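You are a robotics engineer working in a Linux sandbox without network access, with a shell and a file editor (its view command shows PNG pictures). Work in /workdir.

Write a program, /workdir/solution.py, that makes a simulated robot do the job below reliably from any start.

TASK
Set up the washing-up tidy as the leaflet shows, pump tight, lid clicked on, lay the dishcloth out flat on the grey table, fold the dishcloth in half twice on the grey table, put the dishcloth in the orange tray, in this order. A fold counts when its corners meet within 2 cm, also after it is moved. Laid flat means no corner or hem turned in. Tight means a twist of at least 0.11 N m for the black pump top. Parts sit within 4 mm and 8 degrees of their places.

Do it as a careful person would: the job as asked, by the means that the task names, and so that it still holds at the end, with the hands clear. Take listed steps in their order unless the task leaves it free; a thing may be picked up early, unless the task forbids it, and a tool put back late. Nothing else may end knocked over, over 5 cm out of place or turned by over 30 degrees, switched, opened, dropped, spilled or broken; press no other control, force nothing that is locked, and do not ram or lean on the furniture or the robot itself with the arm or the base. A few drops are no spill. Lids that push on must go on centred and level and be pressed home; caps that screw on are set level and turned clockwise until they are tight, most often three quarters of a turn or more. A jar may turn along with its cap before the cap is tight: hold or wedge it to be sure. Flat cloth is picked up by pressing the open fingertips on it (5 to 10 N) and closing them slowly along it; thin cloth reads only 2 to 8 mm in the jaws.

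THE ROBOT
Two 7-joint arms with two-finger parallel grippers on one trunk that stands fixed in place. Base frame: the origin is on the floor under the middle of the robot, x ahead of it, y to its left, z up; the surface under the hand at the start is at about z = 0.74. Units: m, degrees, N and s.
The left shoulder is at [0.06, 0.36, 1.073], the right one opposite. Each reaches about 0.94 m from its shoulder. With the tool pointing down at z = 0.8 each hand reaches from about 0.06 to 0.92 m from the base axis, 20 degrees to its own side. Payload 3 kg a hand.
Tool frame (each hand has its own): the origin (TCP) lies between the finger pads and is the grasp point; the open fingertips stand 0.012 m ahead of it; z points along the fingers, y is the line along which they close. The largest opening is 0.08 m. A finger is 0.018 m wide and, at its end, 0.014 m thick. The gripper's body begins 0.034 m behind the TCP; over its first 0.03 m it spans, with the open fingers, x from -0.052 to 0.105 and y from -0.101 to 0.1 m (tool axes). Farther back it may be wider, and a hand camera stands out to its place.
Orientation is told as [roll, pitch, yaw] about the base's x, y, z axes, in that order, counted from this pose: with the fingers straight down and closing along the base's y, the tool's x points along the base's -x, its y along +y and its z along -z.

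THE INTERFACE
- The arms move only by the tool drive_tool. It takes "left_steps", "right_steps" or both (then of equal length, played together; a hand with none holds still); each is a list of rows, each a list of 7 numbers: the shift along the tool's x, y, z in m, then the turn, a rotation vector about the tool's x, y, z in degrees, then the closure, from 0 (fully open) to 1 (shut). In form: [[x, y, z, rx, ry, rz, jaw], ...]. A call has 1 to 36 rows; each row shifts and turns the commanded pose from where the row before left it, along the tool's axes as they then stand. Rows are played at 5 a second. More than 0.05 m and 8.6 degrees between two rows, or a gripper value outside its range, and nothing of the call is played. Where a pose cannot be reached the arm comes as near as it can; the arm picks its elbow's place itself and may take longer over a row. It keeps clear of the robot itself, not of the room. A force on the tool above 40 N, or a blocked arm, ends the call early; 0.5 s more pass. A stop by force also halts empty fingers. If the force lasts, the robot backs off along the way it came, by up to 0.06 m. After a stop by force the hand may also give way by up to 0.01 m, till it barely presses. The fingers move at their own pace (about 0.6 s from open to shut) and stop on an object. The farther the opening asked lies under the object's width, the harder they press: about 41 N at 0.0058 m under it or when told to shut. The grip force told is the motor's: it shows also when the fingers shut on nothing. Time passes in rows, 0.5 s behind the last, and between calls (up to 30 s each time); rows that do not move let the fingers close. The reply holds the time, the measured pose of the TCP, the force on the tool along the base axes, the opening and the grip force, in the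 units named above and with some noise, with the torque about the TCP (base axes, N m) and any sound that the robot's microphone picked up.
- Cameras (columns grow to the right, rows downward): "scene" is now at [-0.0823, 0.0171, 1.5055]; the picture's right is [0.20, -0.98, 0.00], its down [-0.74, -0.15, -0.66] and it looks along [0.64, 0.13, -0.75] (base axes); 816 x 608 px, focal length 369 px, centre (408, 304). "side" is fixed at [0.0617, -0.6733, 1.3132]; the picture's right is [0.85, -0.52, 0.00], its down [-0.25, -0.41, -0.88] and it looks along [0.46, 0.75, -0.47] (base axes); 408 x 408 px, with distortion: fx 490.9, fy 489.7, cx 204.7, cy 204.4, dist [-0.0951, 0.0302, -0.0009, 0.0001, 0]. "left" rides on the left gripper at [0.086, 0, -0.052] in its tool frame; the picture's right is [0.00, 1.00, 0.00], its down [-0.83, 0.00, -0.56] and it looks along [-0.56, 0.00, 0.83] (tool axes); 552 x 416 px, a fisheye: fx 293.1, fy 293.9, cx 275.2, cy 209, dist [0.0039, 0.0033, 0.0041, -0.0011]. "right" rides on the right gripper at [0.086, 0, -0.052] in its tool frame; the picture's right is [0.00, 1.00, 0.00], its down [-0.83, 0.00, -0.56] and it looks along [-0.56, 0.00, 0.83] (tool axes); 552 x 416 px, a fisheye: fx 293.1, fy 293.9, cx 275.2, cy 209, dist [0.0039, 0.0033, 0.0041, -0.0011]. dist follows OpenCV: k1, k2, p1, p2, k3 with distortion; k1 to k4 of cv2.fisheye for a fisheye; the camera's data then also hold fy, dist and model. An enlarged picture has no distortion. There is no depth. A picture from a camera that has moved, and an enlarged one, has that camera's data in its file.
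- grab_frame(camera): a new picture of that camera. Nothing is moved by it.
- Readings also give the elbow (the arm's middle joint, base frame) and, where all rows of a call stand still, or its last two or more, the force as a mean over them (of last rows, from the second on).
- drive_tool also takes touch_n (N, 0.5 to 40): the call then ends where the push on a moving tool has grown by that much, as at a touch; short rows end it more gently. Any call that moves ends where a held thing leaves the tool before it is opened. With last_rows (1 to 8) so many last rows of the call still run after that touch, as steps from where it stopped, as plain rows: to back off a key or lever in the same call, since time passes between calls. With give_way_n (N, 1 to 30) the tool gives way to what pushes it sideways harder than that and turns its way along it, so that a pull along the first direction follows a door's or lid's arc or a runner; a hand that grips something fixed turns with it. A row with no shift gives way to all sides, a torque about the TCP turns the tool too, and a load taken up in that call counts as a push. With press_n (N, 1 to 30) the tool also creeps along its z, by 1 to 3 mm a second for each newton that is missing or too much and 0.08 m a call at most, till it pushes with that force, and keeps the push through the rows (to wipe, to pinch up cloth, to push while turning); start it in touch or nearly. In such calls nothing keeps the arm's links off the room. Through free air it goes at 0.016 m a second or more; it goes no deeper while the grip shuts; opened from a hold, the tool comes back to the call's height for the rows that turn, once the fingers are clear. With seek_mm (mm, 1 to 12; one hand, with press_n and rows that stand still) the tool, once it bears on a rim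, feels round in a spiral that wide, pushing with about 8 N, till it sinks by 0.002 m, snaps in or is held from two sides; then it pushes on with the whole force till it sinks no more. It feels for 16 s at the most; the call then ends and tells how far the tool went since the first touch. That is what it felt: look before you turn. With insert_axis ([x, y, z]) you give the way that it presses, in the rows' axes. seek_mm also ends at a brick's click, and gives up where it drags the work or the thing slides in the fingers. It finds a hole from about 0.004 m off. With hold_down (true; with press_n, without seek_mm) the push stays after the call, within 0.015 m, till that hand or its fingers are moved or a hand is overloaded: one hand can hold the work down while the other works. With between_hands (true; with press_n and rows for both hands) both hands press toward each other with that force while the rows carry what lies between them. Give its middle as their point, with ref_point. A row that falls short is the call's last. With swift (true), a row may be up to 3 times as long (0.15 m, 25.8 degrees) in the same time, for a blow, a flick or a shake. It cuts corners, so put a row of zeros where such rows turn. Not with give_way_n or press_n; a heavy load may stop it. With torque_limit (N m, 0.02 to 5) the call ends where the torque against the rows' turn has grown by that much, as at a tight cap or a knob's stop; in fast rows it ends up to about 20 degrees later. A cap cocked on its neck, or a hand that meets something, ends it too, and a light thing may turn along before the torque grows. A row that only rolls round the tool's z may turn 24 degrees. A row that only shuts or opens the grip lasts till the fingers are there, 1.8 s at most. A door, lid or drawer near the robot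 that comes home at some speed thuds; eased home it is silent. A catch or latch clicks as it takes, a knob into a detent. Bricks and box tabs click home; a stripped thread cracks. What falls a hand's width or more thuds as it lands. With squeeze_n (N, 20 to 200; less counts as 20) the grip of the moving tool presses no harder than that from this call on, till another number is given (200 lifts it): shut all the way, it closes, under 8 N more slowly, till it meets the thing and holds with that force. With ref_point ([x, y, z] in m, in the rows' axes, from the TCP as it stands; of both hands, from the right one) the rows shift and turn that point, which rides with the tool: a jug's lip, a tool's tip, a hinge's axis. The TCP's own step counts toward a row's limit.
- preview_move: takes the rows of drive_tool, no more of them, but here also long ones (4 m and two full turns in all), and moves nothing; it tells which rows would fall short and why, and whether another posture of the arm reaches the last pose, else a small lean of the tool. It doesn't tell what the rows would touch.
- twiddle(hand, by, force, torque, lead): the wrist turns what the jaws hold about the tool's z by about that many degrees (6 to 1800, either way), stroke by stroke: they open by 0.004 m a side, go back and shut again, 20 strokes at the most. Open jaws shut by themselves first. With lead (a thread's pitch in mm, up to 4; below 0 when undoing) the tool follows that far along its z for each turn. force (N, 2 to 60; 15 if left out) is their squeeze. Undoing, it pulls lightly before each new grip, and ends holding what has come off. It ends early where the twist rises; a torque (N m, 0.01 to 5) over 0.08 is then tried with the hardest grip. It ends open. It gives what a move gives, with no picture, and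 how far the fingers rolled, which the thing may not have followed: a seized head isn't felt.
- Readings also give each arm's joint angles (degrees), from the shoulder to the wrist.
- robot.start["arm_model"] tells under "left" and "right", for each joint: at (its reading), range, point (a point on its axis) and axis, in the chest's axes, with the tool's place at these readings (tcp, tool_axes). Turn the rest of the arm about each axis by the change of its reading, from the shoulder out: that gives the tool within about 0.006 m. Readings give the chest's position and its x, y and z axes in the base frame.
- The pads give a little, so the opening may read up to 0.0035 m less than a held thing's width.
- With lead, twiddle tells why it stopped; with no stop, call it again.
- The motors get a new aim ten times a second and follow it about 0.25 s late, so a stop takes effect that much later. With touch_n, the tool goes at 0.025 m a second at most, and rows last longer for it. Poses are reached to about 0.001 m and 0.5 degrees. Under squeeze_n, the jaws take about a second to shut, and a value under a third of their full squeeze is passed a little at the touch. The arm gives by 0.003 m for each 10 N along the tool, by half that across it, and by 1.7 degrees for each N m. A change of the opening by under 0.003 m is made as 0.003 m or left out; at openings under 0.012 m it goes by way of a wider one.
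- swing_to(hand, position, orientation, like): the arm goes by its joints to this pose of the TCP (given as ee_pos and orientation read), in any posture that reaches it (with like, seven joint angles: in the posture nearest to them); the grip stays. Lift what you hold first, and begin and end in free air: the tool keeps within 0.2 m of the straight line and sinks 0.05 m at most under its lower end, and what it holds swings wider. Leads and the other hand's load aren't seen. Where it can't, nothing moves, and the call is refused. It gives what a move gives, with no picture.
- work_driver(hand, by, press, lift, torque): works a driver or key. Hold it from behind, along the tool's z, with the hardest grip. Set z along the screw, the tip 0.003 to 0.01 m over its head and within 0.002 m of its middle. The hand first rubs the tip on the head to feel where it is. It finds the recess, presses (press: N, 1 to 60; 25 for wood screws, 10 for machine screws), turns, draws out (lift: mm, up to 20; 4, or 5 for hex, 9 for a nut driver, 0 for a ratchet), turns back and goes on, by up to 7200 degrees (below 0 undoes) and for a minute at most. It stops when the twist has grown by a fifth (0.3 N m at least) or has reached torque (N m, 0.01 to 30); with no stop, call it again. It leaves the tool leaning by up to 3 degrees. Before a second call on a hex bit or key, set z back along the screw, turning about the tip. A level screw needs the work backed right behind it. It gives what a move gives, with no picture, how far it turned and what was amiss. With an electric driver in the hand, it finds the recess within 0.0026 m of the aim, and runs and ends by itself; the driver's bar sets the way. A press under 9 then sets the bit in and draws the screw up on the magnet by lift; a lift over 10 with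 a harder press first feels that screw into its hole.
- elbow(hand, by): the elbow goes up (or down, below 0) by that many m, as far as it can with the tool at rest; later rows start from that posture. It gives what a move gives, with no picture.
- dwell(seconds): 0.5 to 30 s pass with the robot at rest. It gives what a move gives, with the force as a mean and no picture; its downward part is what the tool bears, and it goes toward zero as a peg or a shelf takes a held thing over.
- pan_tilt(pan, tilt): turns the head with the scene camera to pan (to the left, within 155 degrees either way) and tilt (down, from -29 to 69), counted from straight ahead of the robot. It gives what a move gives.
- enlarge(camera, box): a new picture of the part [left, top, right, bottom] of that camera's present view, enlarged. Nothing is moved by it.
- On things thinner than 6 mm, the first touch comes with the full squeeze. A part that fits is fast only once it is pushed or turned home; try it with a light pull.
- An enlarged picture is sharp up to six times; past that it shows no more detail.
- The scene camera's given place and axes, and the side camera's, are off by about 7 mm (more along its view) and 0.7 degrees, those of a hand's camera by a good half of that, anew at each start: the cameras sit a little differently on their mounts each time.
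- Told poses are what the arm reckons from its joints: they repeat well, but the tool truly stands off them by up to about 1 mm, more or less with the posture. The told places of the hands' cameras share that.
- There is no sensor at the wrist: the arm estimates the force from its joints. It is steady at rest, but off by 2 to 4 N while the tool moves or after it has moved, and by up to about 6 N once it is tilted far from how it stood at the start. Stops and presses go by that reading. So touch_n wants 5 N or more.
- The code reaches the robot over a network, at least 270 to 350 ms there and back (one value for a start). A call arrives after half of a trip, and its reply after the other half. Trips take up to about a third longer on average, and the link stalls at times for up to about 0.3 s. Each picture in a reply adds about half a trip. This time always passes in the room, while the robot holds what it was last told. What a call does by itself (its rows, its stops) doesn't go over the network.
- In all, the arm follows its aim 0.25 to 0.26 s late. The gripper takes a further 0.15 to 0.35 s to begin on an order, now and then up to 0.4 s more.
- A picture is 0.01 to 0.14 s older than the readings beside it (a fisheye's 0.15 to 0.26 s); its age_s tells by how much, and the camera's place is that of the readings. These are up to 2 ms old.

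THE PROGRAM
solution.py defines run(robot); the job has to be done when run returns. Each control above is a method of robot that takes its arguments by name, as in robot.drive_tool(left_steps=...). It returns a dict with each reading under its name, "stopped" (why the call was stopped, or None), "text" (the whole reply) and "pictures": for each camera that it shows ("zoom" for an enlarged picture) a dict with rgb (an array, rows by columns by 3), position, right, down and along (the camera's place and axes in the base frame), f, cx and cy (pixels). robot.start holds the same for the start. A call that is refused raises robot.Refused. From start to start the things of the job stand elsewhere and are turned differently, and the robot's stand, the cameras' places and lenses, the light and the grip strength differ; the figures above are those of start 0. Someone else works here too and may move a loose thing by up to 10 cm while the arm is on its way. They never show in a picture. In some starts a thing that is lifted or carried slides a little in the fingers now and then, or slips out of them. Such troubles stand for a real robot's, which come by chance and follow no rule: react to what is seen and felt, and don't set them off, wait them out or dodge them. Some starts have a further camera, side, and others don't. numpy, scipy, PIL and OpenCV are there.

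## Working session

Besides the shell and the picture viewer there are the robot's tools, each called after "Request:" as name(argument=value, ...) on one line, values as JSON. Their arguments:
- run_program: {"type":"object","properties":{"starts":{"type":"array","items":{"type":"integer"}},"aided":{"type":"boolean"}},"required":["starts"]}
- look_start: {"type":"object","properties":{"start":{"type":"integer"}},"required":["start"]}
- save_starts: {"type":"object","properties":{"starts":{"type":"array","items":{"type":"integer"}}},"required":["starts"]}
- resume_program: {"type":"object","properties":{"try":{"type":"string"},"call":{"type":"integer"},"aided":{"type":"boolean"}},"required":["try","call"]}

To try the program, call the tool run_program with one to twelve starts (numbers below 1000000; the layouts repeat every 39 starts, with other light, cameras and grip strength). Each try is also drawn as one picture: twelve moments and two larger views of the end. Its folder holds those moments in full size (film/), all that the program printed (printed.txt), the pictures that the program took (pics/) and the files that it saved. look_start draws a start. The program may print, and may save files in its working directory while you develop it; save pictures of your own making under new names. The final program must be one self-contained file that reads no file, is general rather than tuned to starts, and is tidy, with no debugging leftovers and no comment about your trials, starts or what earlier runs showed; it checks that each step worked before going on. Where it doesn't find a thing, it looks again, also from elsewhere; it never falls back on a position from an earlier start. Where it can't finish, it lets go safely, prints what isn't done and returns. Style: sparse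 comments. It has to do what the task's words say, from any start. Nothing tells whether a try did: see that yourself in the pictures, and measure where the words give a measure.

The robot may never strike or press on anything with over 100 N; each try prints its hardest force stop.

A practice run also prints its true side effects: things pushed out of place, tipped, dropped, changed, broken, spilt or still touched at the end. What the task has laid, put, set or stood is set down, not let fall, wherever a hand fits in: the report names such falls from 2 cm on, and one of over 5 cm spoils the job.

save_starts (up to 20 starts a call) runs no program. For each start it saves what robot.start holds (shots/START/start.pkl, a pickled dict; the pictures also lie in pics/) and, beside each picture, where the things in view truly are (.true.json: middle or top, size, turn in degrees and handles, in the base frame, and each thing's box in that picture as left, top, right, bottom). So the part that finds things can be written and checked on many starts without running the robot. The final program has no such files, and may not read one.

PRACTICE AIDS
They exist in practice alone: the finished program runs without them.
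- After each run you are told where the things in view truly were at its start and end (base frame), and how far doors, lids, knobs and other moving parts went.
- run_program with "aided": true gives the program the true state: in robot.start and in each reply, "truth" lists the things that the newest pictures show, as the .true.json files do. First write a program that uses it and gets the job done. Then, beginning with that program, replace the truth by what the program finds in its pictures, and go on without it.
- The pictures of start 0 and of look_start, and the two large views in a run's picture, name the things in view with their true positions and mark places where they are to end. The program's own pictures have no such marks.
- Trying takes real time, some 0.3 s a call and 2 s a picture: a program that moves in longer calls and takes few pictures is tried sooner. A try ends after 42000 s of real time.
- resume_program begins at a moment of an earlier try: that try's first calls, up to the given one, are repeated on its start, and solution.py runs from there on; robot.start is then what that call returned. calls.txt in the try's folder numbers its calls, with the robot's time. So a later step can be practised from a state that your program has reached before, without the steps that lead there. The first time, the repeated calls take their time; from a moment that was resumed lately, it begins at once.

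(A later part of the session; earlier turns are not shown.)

```bash
cd /workdir; ls; ls src dev runs; wc -l src/*.py dev/*.py; cat src/a_core.py
```

```text
dev
pics
runs
shots
solution.py
src
start0
dev:
__pycache__
aided.py
asm0.py
build.py
cl0.py
cl1.py
cl2.py
devhead.py
exp1.py
fake.py
g1.py
kin0.py
lay.py
lay2.py
lg.sh
lib0.py
mod.py
pic.py
rec.py
sheet.py
t1.py
truth.py
tw.py
v

runs:
002_start3
003_start3
004_start0
005_start0
005_start1
005_start2
006_start0
006_start117
006_start156
006_start195
006_start234
006_start273
006_start312
006_start351
006_start39
006_start390
006_start429
006_start78
007_start11
007_start128
007_start50
007_start89
008_start15
008_start3
009_start0
009_start3
009_start45
009_start47
010_start1
010_start14
010_start15
010_start4
010_start44
010_start54
010_start93
010_start94
011_start132
011_start15
011_start166
011_start54
011_start93
012_start93
013_start0
013_start10
013_start11
013_start12
013_start14
013_start15
013_start16
013_start17
013_start19
013_start4
013_start7
013_start9
014_start0
014_start10
014_start11
014_start12
014_start14
014_start15
014_start16
014_start17
014_start19
014_start4
014_start7
014_start9

src:
a_core.py
b_room.py
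c_view.py
   425 src/a_core.py
    63 src/b_room.py
    62 src/c_view.py
    65 dev/aided.py
   176 dev/asm0.py
    14 dev/build.py
   351 dev/cl0.py
   434 dev/cl1.py
   484 dev/cl2.py
    31 dev/devhead.py
    23 dev/exp1.py
    26 dev/fake.py
    17 dev/g1.py
    18 dev/kin0.py
    25 dev/lay.py
    23 dev/lay2.py
    93 dev/lib0.py
  1141 dev/mod.py
     6 dev/pic.py
     7 dev/rec.py
    17 dev/sheet.py
    37 dev/t1.py
     7 dev/truth.py
    17 dev/tw.py
  3562 total
"""Sets up the washing-up tidy, lays the dishcloth flat, folds it twice and puts it in the tray."""
from collections import namedtuple

import cv2
import numpy as np
from scipy import ndimage
from scipy.optimize import least_squares
from scipy.spatial.transform import Rotation

TABLE = 0.74
UP = np.array([0.0, 0.0, 1.0])
OPEN = 0.08
GIVE = 0.00045  # m per N that the arm yields downward


class Trouble(Exception):
    """A step did not work out."""


# ---------------------------------------------------------------- geometry

def vec(*parts):
    return np.hstack(parts).astype(float)


def norm(v):
    return np.linalg.norm(v, axis=-1)


def unit(v):
    return v / np.maximum(norm(v), 1e-12)[..., None]


def wrap(angle, period=360.0):
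    return (angle + period / 2) % period - period / 2


def heading(angle):
    a = np.radians(angle)
    return np.stack([np.cos(a), np.sin(a), np.zeros_like(a)], -1)


def bearing(v):
    return np.degrees(np.arctan2(v[..., 1], v[..., 0]))


def at_height(p, z):
    return vec(p[:2], z)


def spin(rotvec):
    return Rotation.from_rotvec(rotvec, degrees=True).as_matrix()


def spin_of(matrix):
    return Rotation.from_matrix(matrix).as_rotvec(degrees=True)


def tool_axes(yaw, pitch=0.0, roll=0.0):
    return Rotation.from_euler('xyz', [roll, pitch, yaw], degrees=True).as_matrix() * [-1, 1, -1]


def apply(matrix, v):
    return (matrix @ v[..., None])[..., 0]


def lattice(*ranges):
    return np.stack(np.meshgrid(*ranges, indexing='ij'), -1).reshape(-1, len(ranges))


def balls(points, radius=0.0):
    points = np.atleast_2d(points)
    return np.c_[points, np.full(len(points), radius)]


# ---------------------------------------------------------------- obstacles

def box(centre, size, axes=np.eye(3)):
    def distance(points):
        d = np.abs((points - centre) @ axes) - np.asarray(size) / 2
        return norm(np.maximum(d, 0)) + np.minimum(d.max(-1), 0)
    return distance


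def cylinder(foot, axis, radius, low, high):
    def distance(points):
        d = points - foot
        along = d @ axis
        across = np.sqrt(np.maximum((d * d).sum(-1) - along ** 2, 0)) - radius
        beyond = np.maximum(low - along, along - high)
        return np.hypot(np.maximum(across, 0), np.maximum(beyond, 0)) + np.minimum(np.maximum(across, beyond), 0)
    return distance


def half_space(point, normal):
    return lambda points: (points - point) @ normal


def cluster(spheres):
    def distance(points):
        squares = (points ** 2).sum(-1)[..., None] - 2 * points @ spheres[:, :3].T + (spheres[:, :3] ** 2).sum(-1)
        return (np.sqrt(np.maximum(squares, 0)) - spheres[:, 3]).min(-1)
    return distance


def clearance(solids, spheres):
    """Least distance of each set of spheres (..., n, 4) from the solids."""
    least = np.full(spheres.shape[:-2], 1.0)
    for solid in solids:
        least = np.minimum(least, (solid(spheres[..., :3]) - spheres[..., 3]).min(-1))
    return least


def separation(first, second):
    """Least distance between two sets of spheres (..., n, 4)."""
    a, b = first[..., :3], second[..., :3]
    squares = (a ** 2).sum(-1)[..., :, None] - 2 * a @ np.swapaxes(b, -1, -2) + (b ** 2).sum(-1)[..., None, :]
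    return (np.sqrt(np.maximum(squares, 0)) - first[..., :, None, 3] - second[..., None, :, 3]).min((-1, -2))


def carried(spheres, pos, axes):
    centres = spheres[:, :3] @ np.swapaxes(axes, -1, -2) + pos[..., None, :]
    return np.concatenate([centres, np.broadcast_to(spheres[:, 3:], centres.shape[:-1] + (1,))], -1)


def finger_spheres(gap):
    outline = [(0, 0.012), (0.014, 0.012), (0, -0.002), (0.016, -0.002), (0.021, -0.014), (0.027, -0.027)]
    return balls([(x, side * (gap / 2 + y), z) for side in (-1, 1) for x in (-0.009, 0, 0.009) for y, z in outline])


PALM = np.vstack([
    balls(lattice([-0.012, 0.012], np.linspace(-0.093, 0.093, 15), [-0.043]), 0.009),
    balls(lattice([0], np.linspace(-0.082, 0.082, 7), [-0.062, -0.09]), 0.022),
    balls(lattice([-0.043], [-0.008, 0.008], [-0.051, -0.073]), 0.01),
    balls([(0.094, 0, -0.062)], 0.021),
    balls(np.linspace((0.03, 0, -0.09), (0.075, 0, -0.07), 5), 0.009),
    balls(lattice([0], [0], [-0.125, -0.155, -0.2]), 0.046),
    balls(lattice([0], [-0.075, 0.075], [-0.13]), 0.026)])
HULL = np.vstack([PALM[PALM[:, 3] > 0.02], balls(lattice([0], [-0.035, 0, 0.035], [-0.012]), 0.025), balls((-0.038, 0, -0.062), 0.019)])


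# ---------------------------------------------------------------- kinematics

class Chain:
    """Kinematics of one arm, for many postures at once (angles in degrees)."""

    def __init__(self, model, chest, chest_axes, side):
        frame = np.array(chest_axes, float).T
        self.at = np.array(model['at'], float)
        self.low, self.high = np.array(model['range'], float).T
        self.points = np.array(model['point']) @ frame.T + chest
        self.axes = unit(np.array(model['axis']) @ frame.T)
        self.tcp = frame @ model['tcp'] + chest
        self.tool = Rotation.from_matrix(frame @ np.array(model['tool_axes']).T).as_matrix()
        shoulder, _, upper, elbow, wrist, _, last = self.points
        ahead = self.axes[4] * np.sign(self.axes[4] @ (wrist - elbow))
        inward = -side * self.axes[5]
        self.flesh = {
            2: np.vstack([balls(np.linspace(shoulder, upper, 4)[1:], 0.075), balls(elbow + side * 0.05 * self.axes[3], 0.066)]),
            3: np.vstack([balls(elbow - side * 0.05 * self.axes[3], 0.066), balls(wrist - 0.37 * ahead, 0.07)]),
            4: np.vstack([balls([wrist - d * ahead for d in (0.3, 0.24)], 0.064),
                          balls([wrist - d * ahead + s * inward for d, s in ((0.18, 0.04), (0.12, 0.07), (0.06, 0.08), (0, 0.07))], 0.052)]),
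            5: np.vstack([balls(wrist, 0.056), balls(last - 0.045 * self.tool[:, 2], 0.05)])}

    def links(self, q):
        turn, shift, frames = np.eye(3), np.zeros(3), []
        for i in range(7):
            a = np.radians(q[..., i] - self.at[i])[..., None, None]
            k = np.cross(np.eye(3), self.axes[i])
            step = np.eye(3) + np.sin(a) * k + (1 - np.cos(a)) * (k @ k)
            shift = shift + apply(turn, self.points[i] - step @ self.points[i])
            turn = turn @ step
            frames.append((turn, shift))
        return frames

    def pose(self, q):
        turn, shift = self.links(q)[-1]
        return turn @ self.tcp + shift, turn @ self.tool

    def spheres(self, q):
        frames = self.links(q)
        return np.concatenate([carried(s, frames[i][1], frames[i][0]) for i, s in self.flesh.items()], -2)

    def approach(self, q, pos, axes, rounds, swivel=None):
        """Least joint motion toward the pose; with swivel, the elbow goes that far out of the arm's upright plane."""
        for _ in range(rounds):
            frames = self.links(q)
            points = np.stack([turn @ p + shift for (turn, shift), p in zip(frames, self.points)], -2)
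            hinges = np.stack([turn @ a for (turn, _), a in zip(frames, self.axes)], -2)
            turn, shift = frames[-1]
            now = turn @ self.tcp + shift
            twist = 0.5 * np.cross(turn @ self.tool, axes, axis=-2).sum(-1)
            error = np.concatenate([pos - now, 0.3 * twist], -1)
            slope = np.concatenate([np.cross(hinges, now[..., None, :] - points), 0.3 * hinges], -1)
            if swivel is not None:
                across = unit(np.cross(UP, points[..., 4, :] - self.points[0]))
                out = ((points[..., 3, :] - self.points[0]) * across).sum(-1)
                lever = (np.cross(hinges, points[..., 3:4, :] - points) * across[..., None, :]).sum(-1) * (np.arange(7) < 3)
                error = np.concatenate([error, 0.3 * (swivel - out)[..., None]], -1)
                slope = np.concatenate([slope, 0.3 * lever[..., None]], -1)
            damped = np.swapaxes(slope, -1, -2) @ slope + 2e-5 * np.eye(error.shape[-1])
            step = np.degrees(slope @ np.linalg.solve(damped, error[..., None]))[..., 0]
            q = q + step / np.maximum(np.abs(step).max(-1, keepdims=True) / 25, 1)
        return q

    def solve(self, pos, axes, swivel):
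        wrist = pos - 0.207 * axes[..., 2] - self.points[0]
        q = np.zeros(pos.shape[:-1] + (7,)) + [0, 0, 0, 120, 0, 60, 0]
        q[..., 0] = bearing(wrist) * self.axes[0, 2]
        q[..., 1] = np.interp(norm(wrist[..., :2]), [0.3, 0.55, 0.8], [-35, 5, 65])
        q[..., 3] = np.interp(norm(wrist), [0.3, 0.55, 0.8], [165, 125, 45])
        for _ in range(2):
            turn, _ = self.links(q)[-1]
            now = turn @ self.tool
            rest = np.swapaxes(now, -1, -2) @ axes
            roll = np.degrees(np.arctan2(rest[..., 1, 0] - rest[..., 0, 1], rest[..., 0, 0] + rest[..., 1, 1]))
            q[..., 6] += roll * np.sign(self.axes[6] @ self.tool[:, 2])
            q = self.approach(q, pos, axes, 9, swivel)
        middle = (self.low + self.high) / 2
        return self.approach(middle + wrap(q - middle), pos, axes, 3)

    def follow(self, q, positions, axes):
        """Postures along a path (first index), and for each step whether the arm gets there in comfort."""
        path = []
        for p, a in zip(positions, axes):
            q = self.approach(q, p, a, 3)
            path.append(q)
        path = np.array(path)
        p, a = self.pose(path)
        reached = (norm(p - positions) < 0.001) & (np.abs(a - axes).max((-1, -2)) < 0.01)
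        return path, reached & (self.leeway(path) > 3) & (path[..., 3] > 30)

    def leeway(self, q):
        return np.minimum(q - self.low, self.high - q).min(-1)


# ---------------------------------------------------------------- the robot

Pose = namedtuple('Pose', 'pos axes')
Station = namedtuple('Station', 'cost pos axes above q room tag')


class Hand:
    def __init__(self, body, name, side):
        start = body.robot.start
        self.body, self.name, self.side = body, name, side
        self.chain = Chain(start['arm_model'][name], np.array(start['chest position']), start['chest axes'], side)
        self.load = np.zeros((0, 4))
        self.read(start)
        self.aim = Pose(self.pos, self.axes)
        self.jaw = 1.0 if start[name + '_grasp_force'] > 5 else float(np.clip(1 - self.gap / OPEN, 0, 1))

    def read(self, reply):
        if self.name + '_ee_pos' in reply:
            self.pos, angles, self.force, self.torque, self.q = (
                np.array(reply[f'{self.name}_{key}'], float) for key in ('ee_pos', 'orientation', 'ft_force', 'ft_torque', 'joint angles'))
            self.axes = tool_axes(*angles[::-1])
            self.gap = reply[self.name + '_finger_gap']

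    @property
    def other(self):
        return self.body.right if self.side > 0 else self.body.left

    def spheres(self, q, load=None):
        load = self.load if load is None else load
        own = np.vstack([PALM, finger_spheres(self.gap), load])
        return np.concatenate([self.chain.spheres(q), carried(own, *self.chain.pose(q))], -2)

    def hull(self, q):
        return np.concatenate([self.chain.spheres(q), carried(HULL, *self.chain.pose(q))], -2)

    def bulk(self):
        return cluster(self.hull(self.q))

    def stations(self, options, solids, gap, rise, margin=0.003, load=None, near=(), alone=False, keep=40):
        """Ranks tool poses (pos, axes, cost, tag) that can be reached straight down from `rise` above.

        The solids in `near` only have to clear the palm and the arm.
        """
        pos, axes, cost = (np.array([o[i] for o in options], float) for i in range(3))
        fingers = finger_spheres(gap) if load is None else np.vstack([finger_spheres(gap), load])
        solids, near, mate = list(solids), list(near), [] if alone else [self.other.bulk()]
        room = clearance(solids + near, carried(PALM, pos, axes))
        for share in (0, 0.15, 0.4, 1):
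            ok = room > margin
            lifted = pos[ok] + share * rise * UP
            room[ok] = np.minimum(room[ok], clearance(solids, carried(fingers, lifted, axes[ok])))
            if share:
                room[ok] = np.minimum(room[ok], clearance(solids + near, carried(PALM, lifted, axes[ok])))
        wrist = norm(pos - 0.207 * axes[..., 2] - self.chain.points[0])
        usable = np.flatnonzero((room > margin) & (wrist < 0.81))
        order = usable[np.argsort((cost + crowding(room))[usable])]
        found = []
        for first in range(0, len(order), keep):
            swivels = -self.side * np.array([0, 0.07, 0.15, -0.07])
            index = np.repeat(order[first:first + keep], len(swivels))
            swivel = np.tile(swivels, len(index) // len(swivels))
            heights = np.linspace(0, rise, 2 + int(rise / 0.03))[:, None, None] * UP
            q = self.chain.solve(pos[index], axes[index], swivel)
            path, fine = self.chain.follow(q, pos[index] + heights, np.broadcast_to(axes[index], (len(heights),) + axes[index].shape))
            arm_room = clearance(solids + near + mate, self.chain.spheres(path)).min(0)
            hand_room = clearance(mate, carried(PALM, pos[index] + heights, axes[index])).min(0)
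            strain = (np.maximum(15 - self.chain.leeway(path).min(0), 0) / 10 + np.maximum(12 - np.abs(path[..., 5]).min(0), 0) / 6
                      + np.maximum(45 - path[..., 3].min(0), 0) / 15 + np.abs(path[-1] - self.q).max(-1) / 300 + (q[:, 2] / 90) ** 2)
            total = cost[index] + crowding(room[index]) + crowding(np.minimum(arm_room, hand_room) / 2) + strain
            for k in np.flatnonzero(fine.all(0) & (arm_room > margin + 0.003) & (hand_room > 0.01)):
                i = index[k]
                found.append(Station(total[k], pos[i], axes[i], pos[i] + rise * UP, path[-1, k], room[i], options[i][3]))
            if len(found) > 5:
                break
        return sorted(found, key=lambda s: s.cost)

    def swing_room(self, start, end, solids, level):
        """Clearance of a move by the joints, or -1 if it strays or tips what is held."""
        q = np.linspace(start, end, 3 + int(np.abs(end - start).max() / 4))
        pos, axes = self.chain.pose(q)
        line = np.linspace(pos[0], pos[-1], 20)
        stray = norm(pos[:, None] - line).min(1).max() > 0.17 or pos[:, 2].min() < min(pos[0, 2], pos[-1, 2]) - 0.04
        if stray or (level and (axes[:, 2] @ axes[0, 2]).min() < np.cos(np.radians(level))):
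            return -1
        room = clearance(solids, self.spheres(q))
        needed = np.minimum(np.minimum(room[0] + 0.002 * np.arange(len(q)), room[-1] + 0.002 * np.arange(len(q))[::-1]) - 0.003, 0.025)
        return (room - needed).min()

    def route(self, goal, solids, level=None):
        solids = list(solids) + [self.other.bulk()]
        if self.swing_room(self.q, goal, solids, level) > 0:
            return [goal]
        (start_pos, start_axes), (end_pos, end_axes) = self.chain.pose(self.q), self.chain.pose(goal)
        random = np.random.default_rng(0)
        for attempt in range(60):
            count = 1 + attempt % 3
            shares = (np.arange(count) + random.uniform(0.2, 0.8, count) if attempt > 2 else np.arange(count) + 0.5) / count
            q = self.q + shares[:, None] * (goal - self.q)
            pos = start_pos + shares[:, None] * (end_pos - start_pos)
            pos = pos + [0, -0.03 * self.side, 0.03] + random.uniform(-1, 1, (count, 3)) * min(0.004 * attempt, 0.12) + 0.002 * attempt * UP
            axes = self.chain.pose(q)[1]
            if level:
                lean = np.cross(apply(axes, start_axes[2]), UP)
                axes = spin(np.degrees(np.arcsin(np.clip(norm(lean), 0, 1)))[:, None] * unit(lean)) @ axes
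            q = self.chain.approach(q, pos, axes, 8)
            stops = [self.q, *q, goal]
            if self.chain.leeway(q).min() > 3 and all(self.swing_room(a, b, solids, level) > 0 for a, b in zip(stops, stops[1:])):
                return stops[1:]
        return None

    def swing(self, stations, solids, level=None):
        """Goes above the first of the stations to which there is a free way."""
        for station in stations[:8]:
            route = self.route(station.q, solids, level)
            if route is None:
                continue
            try:
                for q in route:
                    pos, axes = (station.above, station.axes) if q is route[-1] else self.chain.pose(q)
                    angles = Rotation.from_matrix(axes * [-1, 1, -1]).as_euler('xyz', degrees=True)
                    reply = self.body.call('swing_to', hand=self.name, position=pos.tolist(), orientation=angles.tolist(), like=q.tolist())
                    self.aim = Pose(self.pos, self.axes) if reply['stopped'] else Pose(pos, axes)
                    if reply['stopped']:
                        raise Trouble(f'the {self.name} arm was stopped: {reply["stopped"]}')
                return station
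            except self.body.robot.Refused as e:
                log('   REFUSED', e)  #DEV
                continue
        raise Trouble(f'there is no free way for the {self.name} arm')

    def rows(self, poses):
        rows = []
        for pos, axes, jaw in poses:
            rows.append([*((pos - self.aim.pos) @ self.aim.axes).tolist(), *spin_of(self.aim.axes.T @ axes).tolist(), float(jaw)])
            self.aim, self.jaw = Pose(pos, axes), float(jaw)
        return rows

    def resync(self, stopped, pressed):
        """Rows count from the commanded pose, which stops and presses shift."""
        if stopped:
            self.aim = Pose(self.pos, self.axes)
        elif pressed:
            self.aim = Pose(self.pos - GIVE * self.force[2] * UP, self.aim.axes)
        elif norm(self.force) < 7 and (norm(self.aim.pos - self.pos) > 0.005 or norm(spin_of(self.aim.axes @ self.axes.T)) > 1.5):
            self.aim = Pose(self.pos, self.axes)

    def path(self, pos=None, axes=None, step=0.03, turn=7.0, count=1, start=None):
        start = start or self.aim
        shift = np.zeros(3) if pos is None else pos - start[0]
        rotvec = np.zeros(3) if axes is None else spin_of(axes @ start[1].T)
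        count = int(max(count, np.ceil(norm(shift) / step), np.ceil(norm(rotvec) / turn)))
        return [(start[0] + s * shift, spin(s * rotvec) @ start[1], self.jaw) for s in np.arange(1, count + 1) / count]

    def move(self, pos=None, axes=None, step=0.03, turn=7.0, count=1, **options):
        return self.body.play({self: self.path(pos, axes, step, turn, count)}, **options)

    def set_gap(self, gap, **options):
        self.jaw = float(np.clip(1 - gap / OPEN, 0, 1))
        return self.move(**options)

    def press(self, force, rows, **options):
        return self.move(count=rows, press_n=force, insert_axis=(-UP @ self.axes).tolist(), **options)


def crowding(room):
    return 3 * np.exp(-np.maximum(room, 0) / 0.007)


class Body:
    def __init__(self, robot):
        self.robot = robot
        self.left, self.right = Hand(self, 'left', 1), Hand(self, 'right', -1)

    def call(self, control, **arguments):
        reply = getattr(self.robot, control)(**arguments)
        self.left.read(reply)
        self.right.read(reply)
        trace(self, control, arguments, reply)  #DEV
        return reply

    def play(self, paths, **options):
        rows = {hand.name + '_steps': hand.rows(poses) for hand, poses in paths.items()}
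        for first in range(0, len(next(iter(rows.values()))), 36):
            reply = self.call('drive_tool', **{key: r[first:first + 36] for key, r in rows.items()}, **options)
            if reply['stopped']:
                break
        for hand in paths:
            hand.resync(reply['stopped'], 'press_n' in options)
        return reply
```

```bash
cd /workdir; cat src/b_room.py src/c_view.py dev/aided.py dev/devhead.py dev/build.py
```

```text
# ---------------------------------------------------------------- the things

# Round parts as stacked cylinders (radius, from, to) on their own z axis; the pump's spout lies along its x.
ROUND = {
    'bottle': [(0.025, 0, 0.076), (0.02, 0.076, 0.082), (0.013, 0.082, 0.098)],
    'dish': [(0.028, 0, 0.028)],
    'brush': [(0.0235, 0, 0.03), (0.016, 0.03, 0.064)],
    'tin': [(0.022, 0, 0.075)],
    'lid': [(0.0225, 0, 0.017)],
    'pump': [(0.003, 0, 0.05), (0.017, 0.05, 0.0675), (0.01, 0.0675, 0.09)]}
BOXES = {'base': (0.216, 0.08, 0.022), 'block': (0.048, 0.048, 0.056), 'tray': (0.19, 0.24, 0.022)}
WELLS = {'bottle': (-0.07, 0.026), 'dish': (0.0, 0.029), 'tin': (0.07, 0.023)}
WELL_FLOOR = 0.006
COLLAR = 0.059


def upright(pos, yaw=0.0):
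    return Pose(np.array(pos, float), spin(yaw * UP))


def on(pose, local):
    return pose.pos + np.asarray(local, float) @ pose.axes.T


def solids_of(name, pose):
    if name in BOXES:
        return [box(on(pose, UP * BOXES[name][2] / 2), BOXES[name], pose.axes)]
    if name == 'leaflet':
        return [box(on(pose, (0.096, 0, 0.1325)), (0.012, 0.43, 0.335), pose.axes @ spin([0, 36, 0]))]
    solids = [cylinder(pose.pos, pose.axes[:, 2], *part) for part in ROUND[name]]
    if name == 'pump':
        solids.append(box(on(pose, (0.02, 0, 0.0833)), (0.028, 0.007, 0.007), pose.axes))
    return solids


def spheres_of(name, pose):
    rims = [(r * np.cos(a), r * np.sin(a), z) for r, *ends in ROUND[name] for z in ends for a in np.arange(8) * np.pi / 4]
    return balls(on(pose, rims), 0.002)


class Room:
    """What is known of where things are."""

    def __init__(self):
        self.things = {}
        self.wall = None
        self.front = None
        self.cloth = np.zeros((0, 4))

    def solids(self, *without):
        solids = [half_space(TABLE * UP, UP), half_space(vec(0, self.wall, 0), vec(0, -1, 0)),
                  half_space(vec(self.front + 0.705, 0, 0), vec(-1, 0, 0)),
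                  box(vec(self.front + 0.4, self.wall - 1.4, 0.5), (0.9, 1.0, 0.86)),
                  cylinder(vec(-0.1, 0, 0), UP, 0.13, 0, 1.7)]
        if len(self.cloth) and 'cloth' not in without:
            solids.append(cluster(self.cloth))
        return solids + [s for name, pose in self.things.items() if name not in without for s in solids_of(name, pose)]

    def seat(self, name):
        if name in WELLS:
            return on(self.things['base'], (WELLS[name][0], 0, WELL_FLOOR))
        holder, height = {'pump': ('bottle', 0.036), 'brush': ('dish', 0.004), 'lid': ('tin', 0.069)}[name]
        return self.things[holder].pos + height * UP
# ---------------------------------------------------------------- pictures

LENS_AT = vec(0.086, 0, -0.052)
CLEAR_SIGHT = unit(vec(-0.375, 0, 0.927))  # middle of what a hand camera sees past the fingers


class View:
    """A picture and its camera; `mount` corrects the camera's place and turn in the frame `holder`."""

    def __init__(self, picture, holder=np.eye(3), mount=np.zeros(6)):
        self.rgb = np.asarray(picture['rgb'], np.float32)
        self.told = Pose(vec(picture['position']), Rotation.from_matrix(np.c_[picture['right'], picture['down'], picture['along']]).as_matrix())
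        self.focal = vec(picture['f'], picture.get('fy', picture['f']))
        self.centre = vec(picture['cx'], picture['cy'])
        self.fisheye = np.r_[1, picture['dist']][::-1] if picture.get('model') == 'fisheye' else None
        self.holder = holder
        self.correct(mount)

    def correct(self, mount):
        self.pos = self.told.pos + self.holder @ mount[:3]
        self.axes = spin(self.holder @ mount[3:]) @ self.told.axes

    def project(self, points):
        d = (points - self.pos) @ self.axes
        if self.fisheye is None:
            return self.centre + self.focal * d[..., :2] / np.maximum(d[..., 2:], 1e-6)
        off = np.maximum(norm(d[..., :2]), 1e-9)
        angle = np.arctan2(off, d[..., 2])
        return self.centre + self.focal * d[..., :2] * (angle * np.polyval(self.fisheye, angle ** 2) / off)[..., None]

    def rays(self, pixels):
        flat = (pixels - self.centre) / self.focal
        depth = np.ones(flat.shape[:-1])
        if self.fisheye is not None:
            angle = off = np.maximum(norm(flat), 1e-9)
            for _ in range(4):
                angle = off / np.polyval(self.fisheye, angle ** 2)
            depth = off / np.tan(angle)
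        return unit(np.concatenate([flat, depth[..., None]], -1)) @ self.axes.T

    def on_plane(self, pixels, z):
        rays = self.rays(pixels)
        return self.pos + rays * ((z - self.pos[2]) / rays[..., 2])[..., None]

    def sample(self, points, image=None):
        pixels = self.project(points).astype(np.float32)
        return cv2.remap(self.rgb if image is None else image, pixels[..., 0], pixels[..., 1], cv2.INTER_LINEAR)


def ground_grid(centre, half, step, yaw=0.0):
    """Points of a level square, rows running against its x and columns against its y."""
    line = -np.arange(-half, half + step / 2, step)
    return centre + line[:, None, None] * heading(yaw) + line[None, :, None] * heading(yaw + 90)


def viewpoints(target, distance, leans=(0, 10, 20), yaws=np.arange(-180, 180, 15.0)):
    options = []
    for lean in leans:
        for yaw in yaws:
            axes = tool_axes(yaw, 22 - lean)
            options.append((target - axes @ (distance * CLEAR_SIGHT + LENS_AT), axes, abs(lean - leans[0]) / 10, None))
    return options
NAMES = {'tidy base': 'base', 'brown soap bottle': 'bottle', 'black pump top': 'pump', 'pump block': 'block', 'brush dish': 'dish',
         'round pot brush': 'brush', 'steel tin': 'tin', 'wooden tin lid': 'lid', 'orange tray': 'tray', 'tidy leaflet': 'leaflet'}


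def project(p, X):
    d = np.asarray(X, float) - p['position']; x = d @ p['right']; y = d @ p['down']; z = d @ p['along']
    if p.get('model') == 'fisheye':
        r = np.hypot(x, y) + 1e-12; t = np.arctan2(r, z); k = p['dist']; t2 = t * t
        s = t * (1 + t2 * (k[0] + t2 * (k[1] + t2 * (k[2] + t2 * k[3])))) / r
    else: s = 1 / np.maximum(z, 1e-6)
    return np.stack([p['cx'] + p['f'] * x * s, p['cy'] + p.get('fy', p['f']) * y * s], -1)


class TrueEyes:
    def __init__(self, body, room):
        self.body, self.room = body, room
        self.side = None
        self.take(body.robot.start, body.robot.start['pictures'].get('left') if body.robot.start.get('pictures') else None)

    def look(self, camera='left'):
        r = self.body.call('grab_frame', camera=camera)
        self.take(r, r['pictures'][camera] if camera == 'left' else None)
        return r['pictures'][camera]

    def take(self, reply, pic):
        room = self.room
        for t in reply.get('truth', []):
            _LOG['truth'][t['name']] = t
            if t['name'] == 'grey table':
                room.wall, room.front = t['top'][1] + 0.459, t['top'][0] - 0.3525
                room.things.setdefault('leaflet', upright((t['top'][0] + 0.096, t['top'][1] + 0.17, TABLE)))
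            if t['name'] == 'dishcloth':
                c = np.array(t['centre']); room.cloth = balls([vec(c[:2] + d, t['top_z'] - 0.06) for d in lattice([-0.03, 0.03], [-0.03, 0.03])], 0.06)
            n = NAMES.get(t['name'])
            if n is None: continue
            c = np.array(t['centre'])
            if n == 'leaflet':
                room.things[n] = upright(at_height(c, TABLE) - 0.0965 * heading(t['yaw'] + 90), t['yaw'] + 90)
            elif n == 'pump':
                if t['tilt'] < 20:
                    s = heading(t['yaw'] - 90)
                    room.things[n] = upright(c - 0.0085 * s - 0.045 * UP, t['yaw'] - 90)
                else:
                    el = np.radians(90 - t['tilt'])
                    a = heading(t['yaw'] - 90) * np.cos(el) + UP * np.sin(el)
                    best = []
                    for sg in (1, -1):
                        s = sg * heading(t['yaw']) * np.cos(np.radians(24)) - UP * np.sin(np.radians(24))
                        s = unit(s - a * (s @ a))
                        P = Pose(c - 0.0085 * s - 0.045 * a, np.c_[s, np.cross(a, s), a])
                        v = 0
                        if pic is not None:
                            uv = project(pic, on(P, [(0.02, 0, 0.0833), (0.028, 0, 0.0833), (0, 0, 0.085), (0, 0, 0.06), (-0.012, 0, 0.06), (0.012, 0, 0.06)])).astype(int)
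                            im = pic['rgb']; v = im[np.clip(uv[:, 1], 0, im.shape[0] - 1), np.clip(uv[:, 0], 0, im.shape[1] - 1)].mean()
                            v -= im[np.clip(project(pic, on(P, [(0, 0, 0.01), (0, 0, 0.025)])).astype(int)[:, 1], 0, im.shape[0] - 1), np.clip(project(pic, on(P, [(0, 0, 0.01), (0, 0, 0.025)])).astype(int)[:, 0], 0, im.shape[1] - 1)].mean() * 0.5
                        best.append((v, sg, P))
                    if pic is not None or n not in room.things:
                        room.things[n] = min(best, key=lambda b: b[0])[2]
            else:
                room.things[n] = upright(c - t['size'][2] / 2 * UP, t['yaw'])


def show(*names):
    for k, t in _LOG['truth'].items():
        if NAMES.get(k) in names: log('   TRUE', NAMES[k], t['centre'], 'yaw', t['yaw'], 'tilt', t['tilt'], t['foot_top_z'], {a: b for a, b in t.items() if a not in ('name', 'centre', 'size', 'yaw', 'tilt', 'foot_top_z', 'box')} or '')
import os, sys, time, pickle
_LOG = {'f': None, 't0': time.time(), 'n': 0, 'truth': {}, 'rec': []}
def log(*a):
    if _LOG['f'] is None:
        _LOG['f'] = open('log.txt', 'w', buffering=1) if 'runs' in os.getcwd() else sys.stdout
        np.set_printoptions(precision=4, suppress=True, linewidth=220)
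    print(*a, file=_LOG['f'])
def start_no():
    return int(os.getcwd().split('start')[-1].split('_')[0])
def trace(body, control, arguments, reply):
    _LOG['n'] += 1
    for t in reply.get('truth', []) or []:
        _LOG['truth'][t['name']] = t
    opts = {k: (np.round(v, 3).tolist() if isinstance(v, (list, float)) else v) for k, v in arguments.items() if not k.endswith('_steps') and k not in ('like', 'position', 'orientation', 'hand', 'insert_axis')}
    hands = [h for h in (body.left, body.right) if h.name + '_steps' in arguments or arguments.get('hand') == h.name]
    n = [len(v) for k, v in arguments.items() if k.endswith('_steps')][:1]
    known = ('stopped', 'text', 't', 'chest position', 'chest axes', 'head pan, tilt', 'pictures', 'truth', 'taken')
    extra = {k: v for k, v in reply.items() if k not in known and not k.startswith(('left', 'right', 'stopped'))}
    s = ' '.join('%s%s o%s F%s T%s g%.4f' % (h.name[0].upper(), h.pos.tolist(), reply[h.name + '_orientation'], h.force.tolist(), np.round(h.torque, 2).tolist(), h.gap) for h in hands if h.name + '_ee_pos' in reply)
    extra.update({k[-10:]: v for k, v in reply.items() if k.endswith('mean force') and any(k.startswith(h.name) for h in hands) and 'press_n' in arguments})
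    log('  #%d t%.1f %s%s %s %s %s %s' % (_LOG['n'], reply.get('t', -1), control[:5], n or '', opts or '', s.replace(', ', ','), 'STOP:' + reply['stopped'].split('; the comm')[0].replace('stopped in ', '').replace('the force on the tool changed by as much as was asked', 'touch') if reply.get('stopped') else '', extra or ''))
    _LOG['rec'].append((control, arguments, {k: v for k, v in reply.items() if k != 'pictures'}))
    if 'runs' in os.getcwd():
        with open('rec.pkl', 'ab') as f: pickle.dump(_LOG['rec'][-1], f)
def resumed(robot):
    """Fills in what a resumed start lacks; tells whether this is a resumed run."""
    if 'arm_model' in robot.start and robot.start.get('t', 0) == 0: return False
    s = pickle.load(open('/workdir/shots/0/start.pkl', 'rb'))
    log('resumed with', [k for k in robot.start if not k.startswith(('left', 'right'))])
    robot.start.setdefault('arm_model', s['arm_model'])
    return True
"""build.py [final] parts...: concatenates src parts into solution.py (or dev/mod.py with 'mod')."""
import sys,re
args=sys.argv[1:]
final='final' in args; mod='mod' in args
parts=[a for a in args if a not in('final','mod')]
out=[]
for i,p in enumerate(parts):
    s=open('/workdir/'+p).read().strip('\n')
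    if final:
        s=re.sub(r'(?ms)^ *#DEV\{.*?#DEV\}\n?','',s)
        s='\n'.join(l for l in s.split('\n') if '#DEV' not in l).replace(' as e:',':')
    out.append(s)
    if i==0 and not final: out.append(open('/workdir/dev/devhead.py').read())
open('/workdir/dev/mod.py' if mod else '/workdir/solution.py','w').write('\n\n\n'.join(out)+'\n')
```

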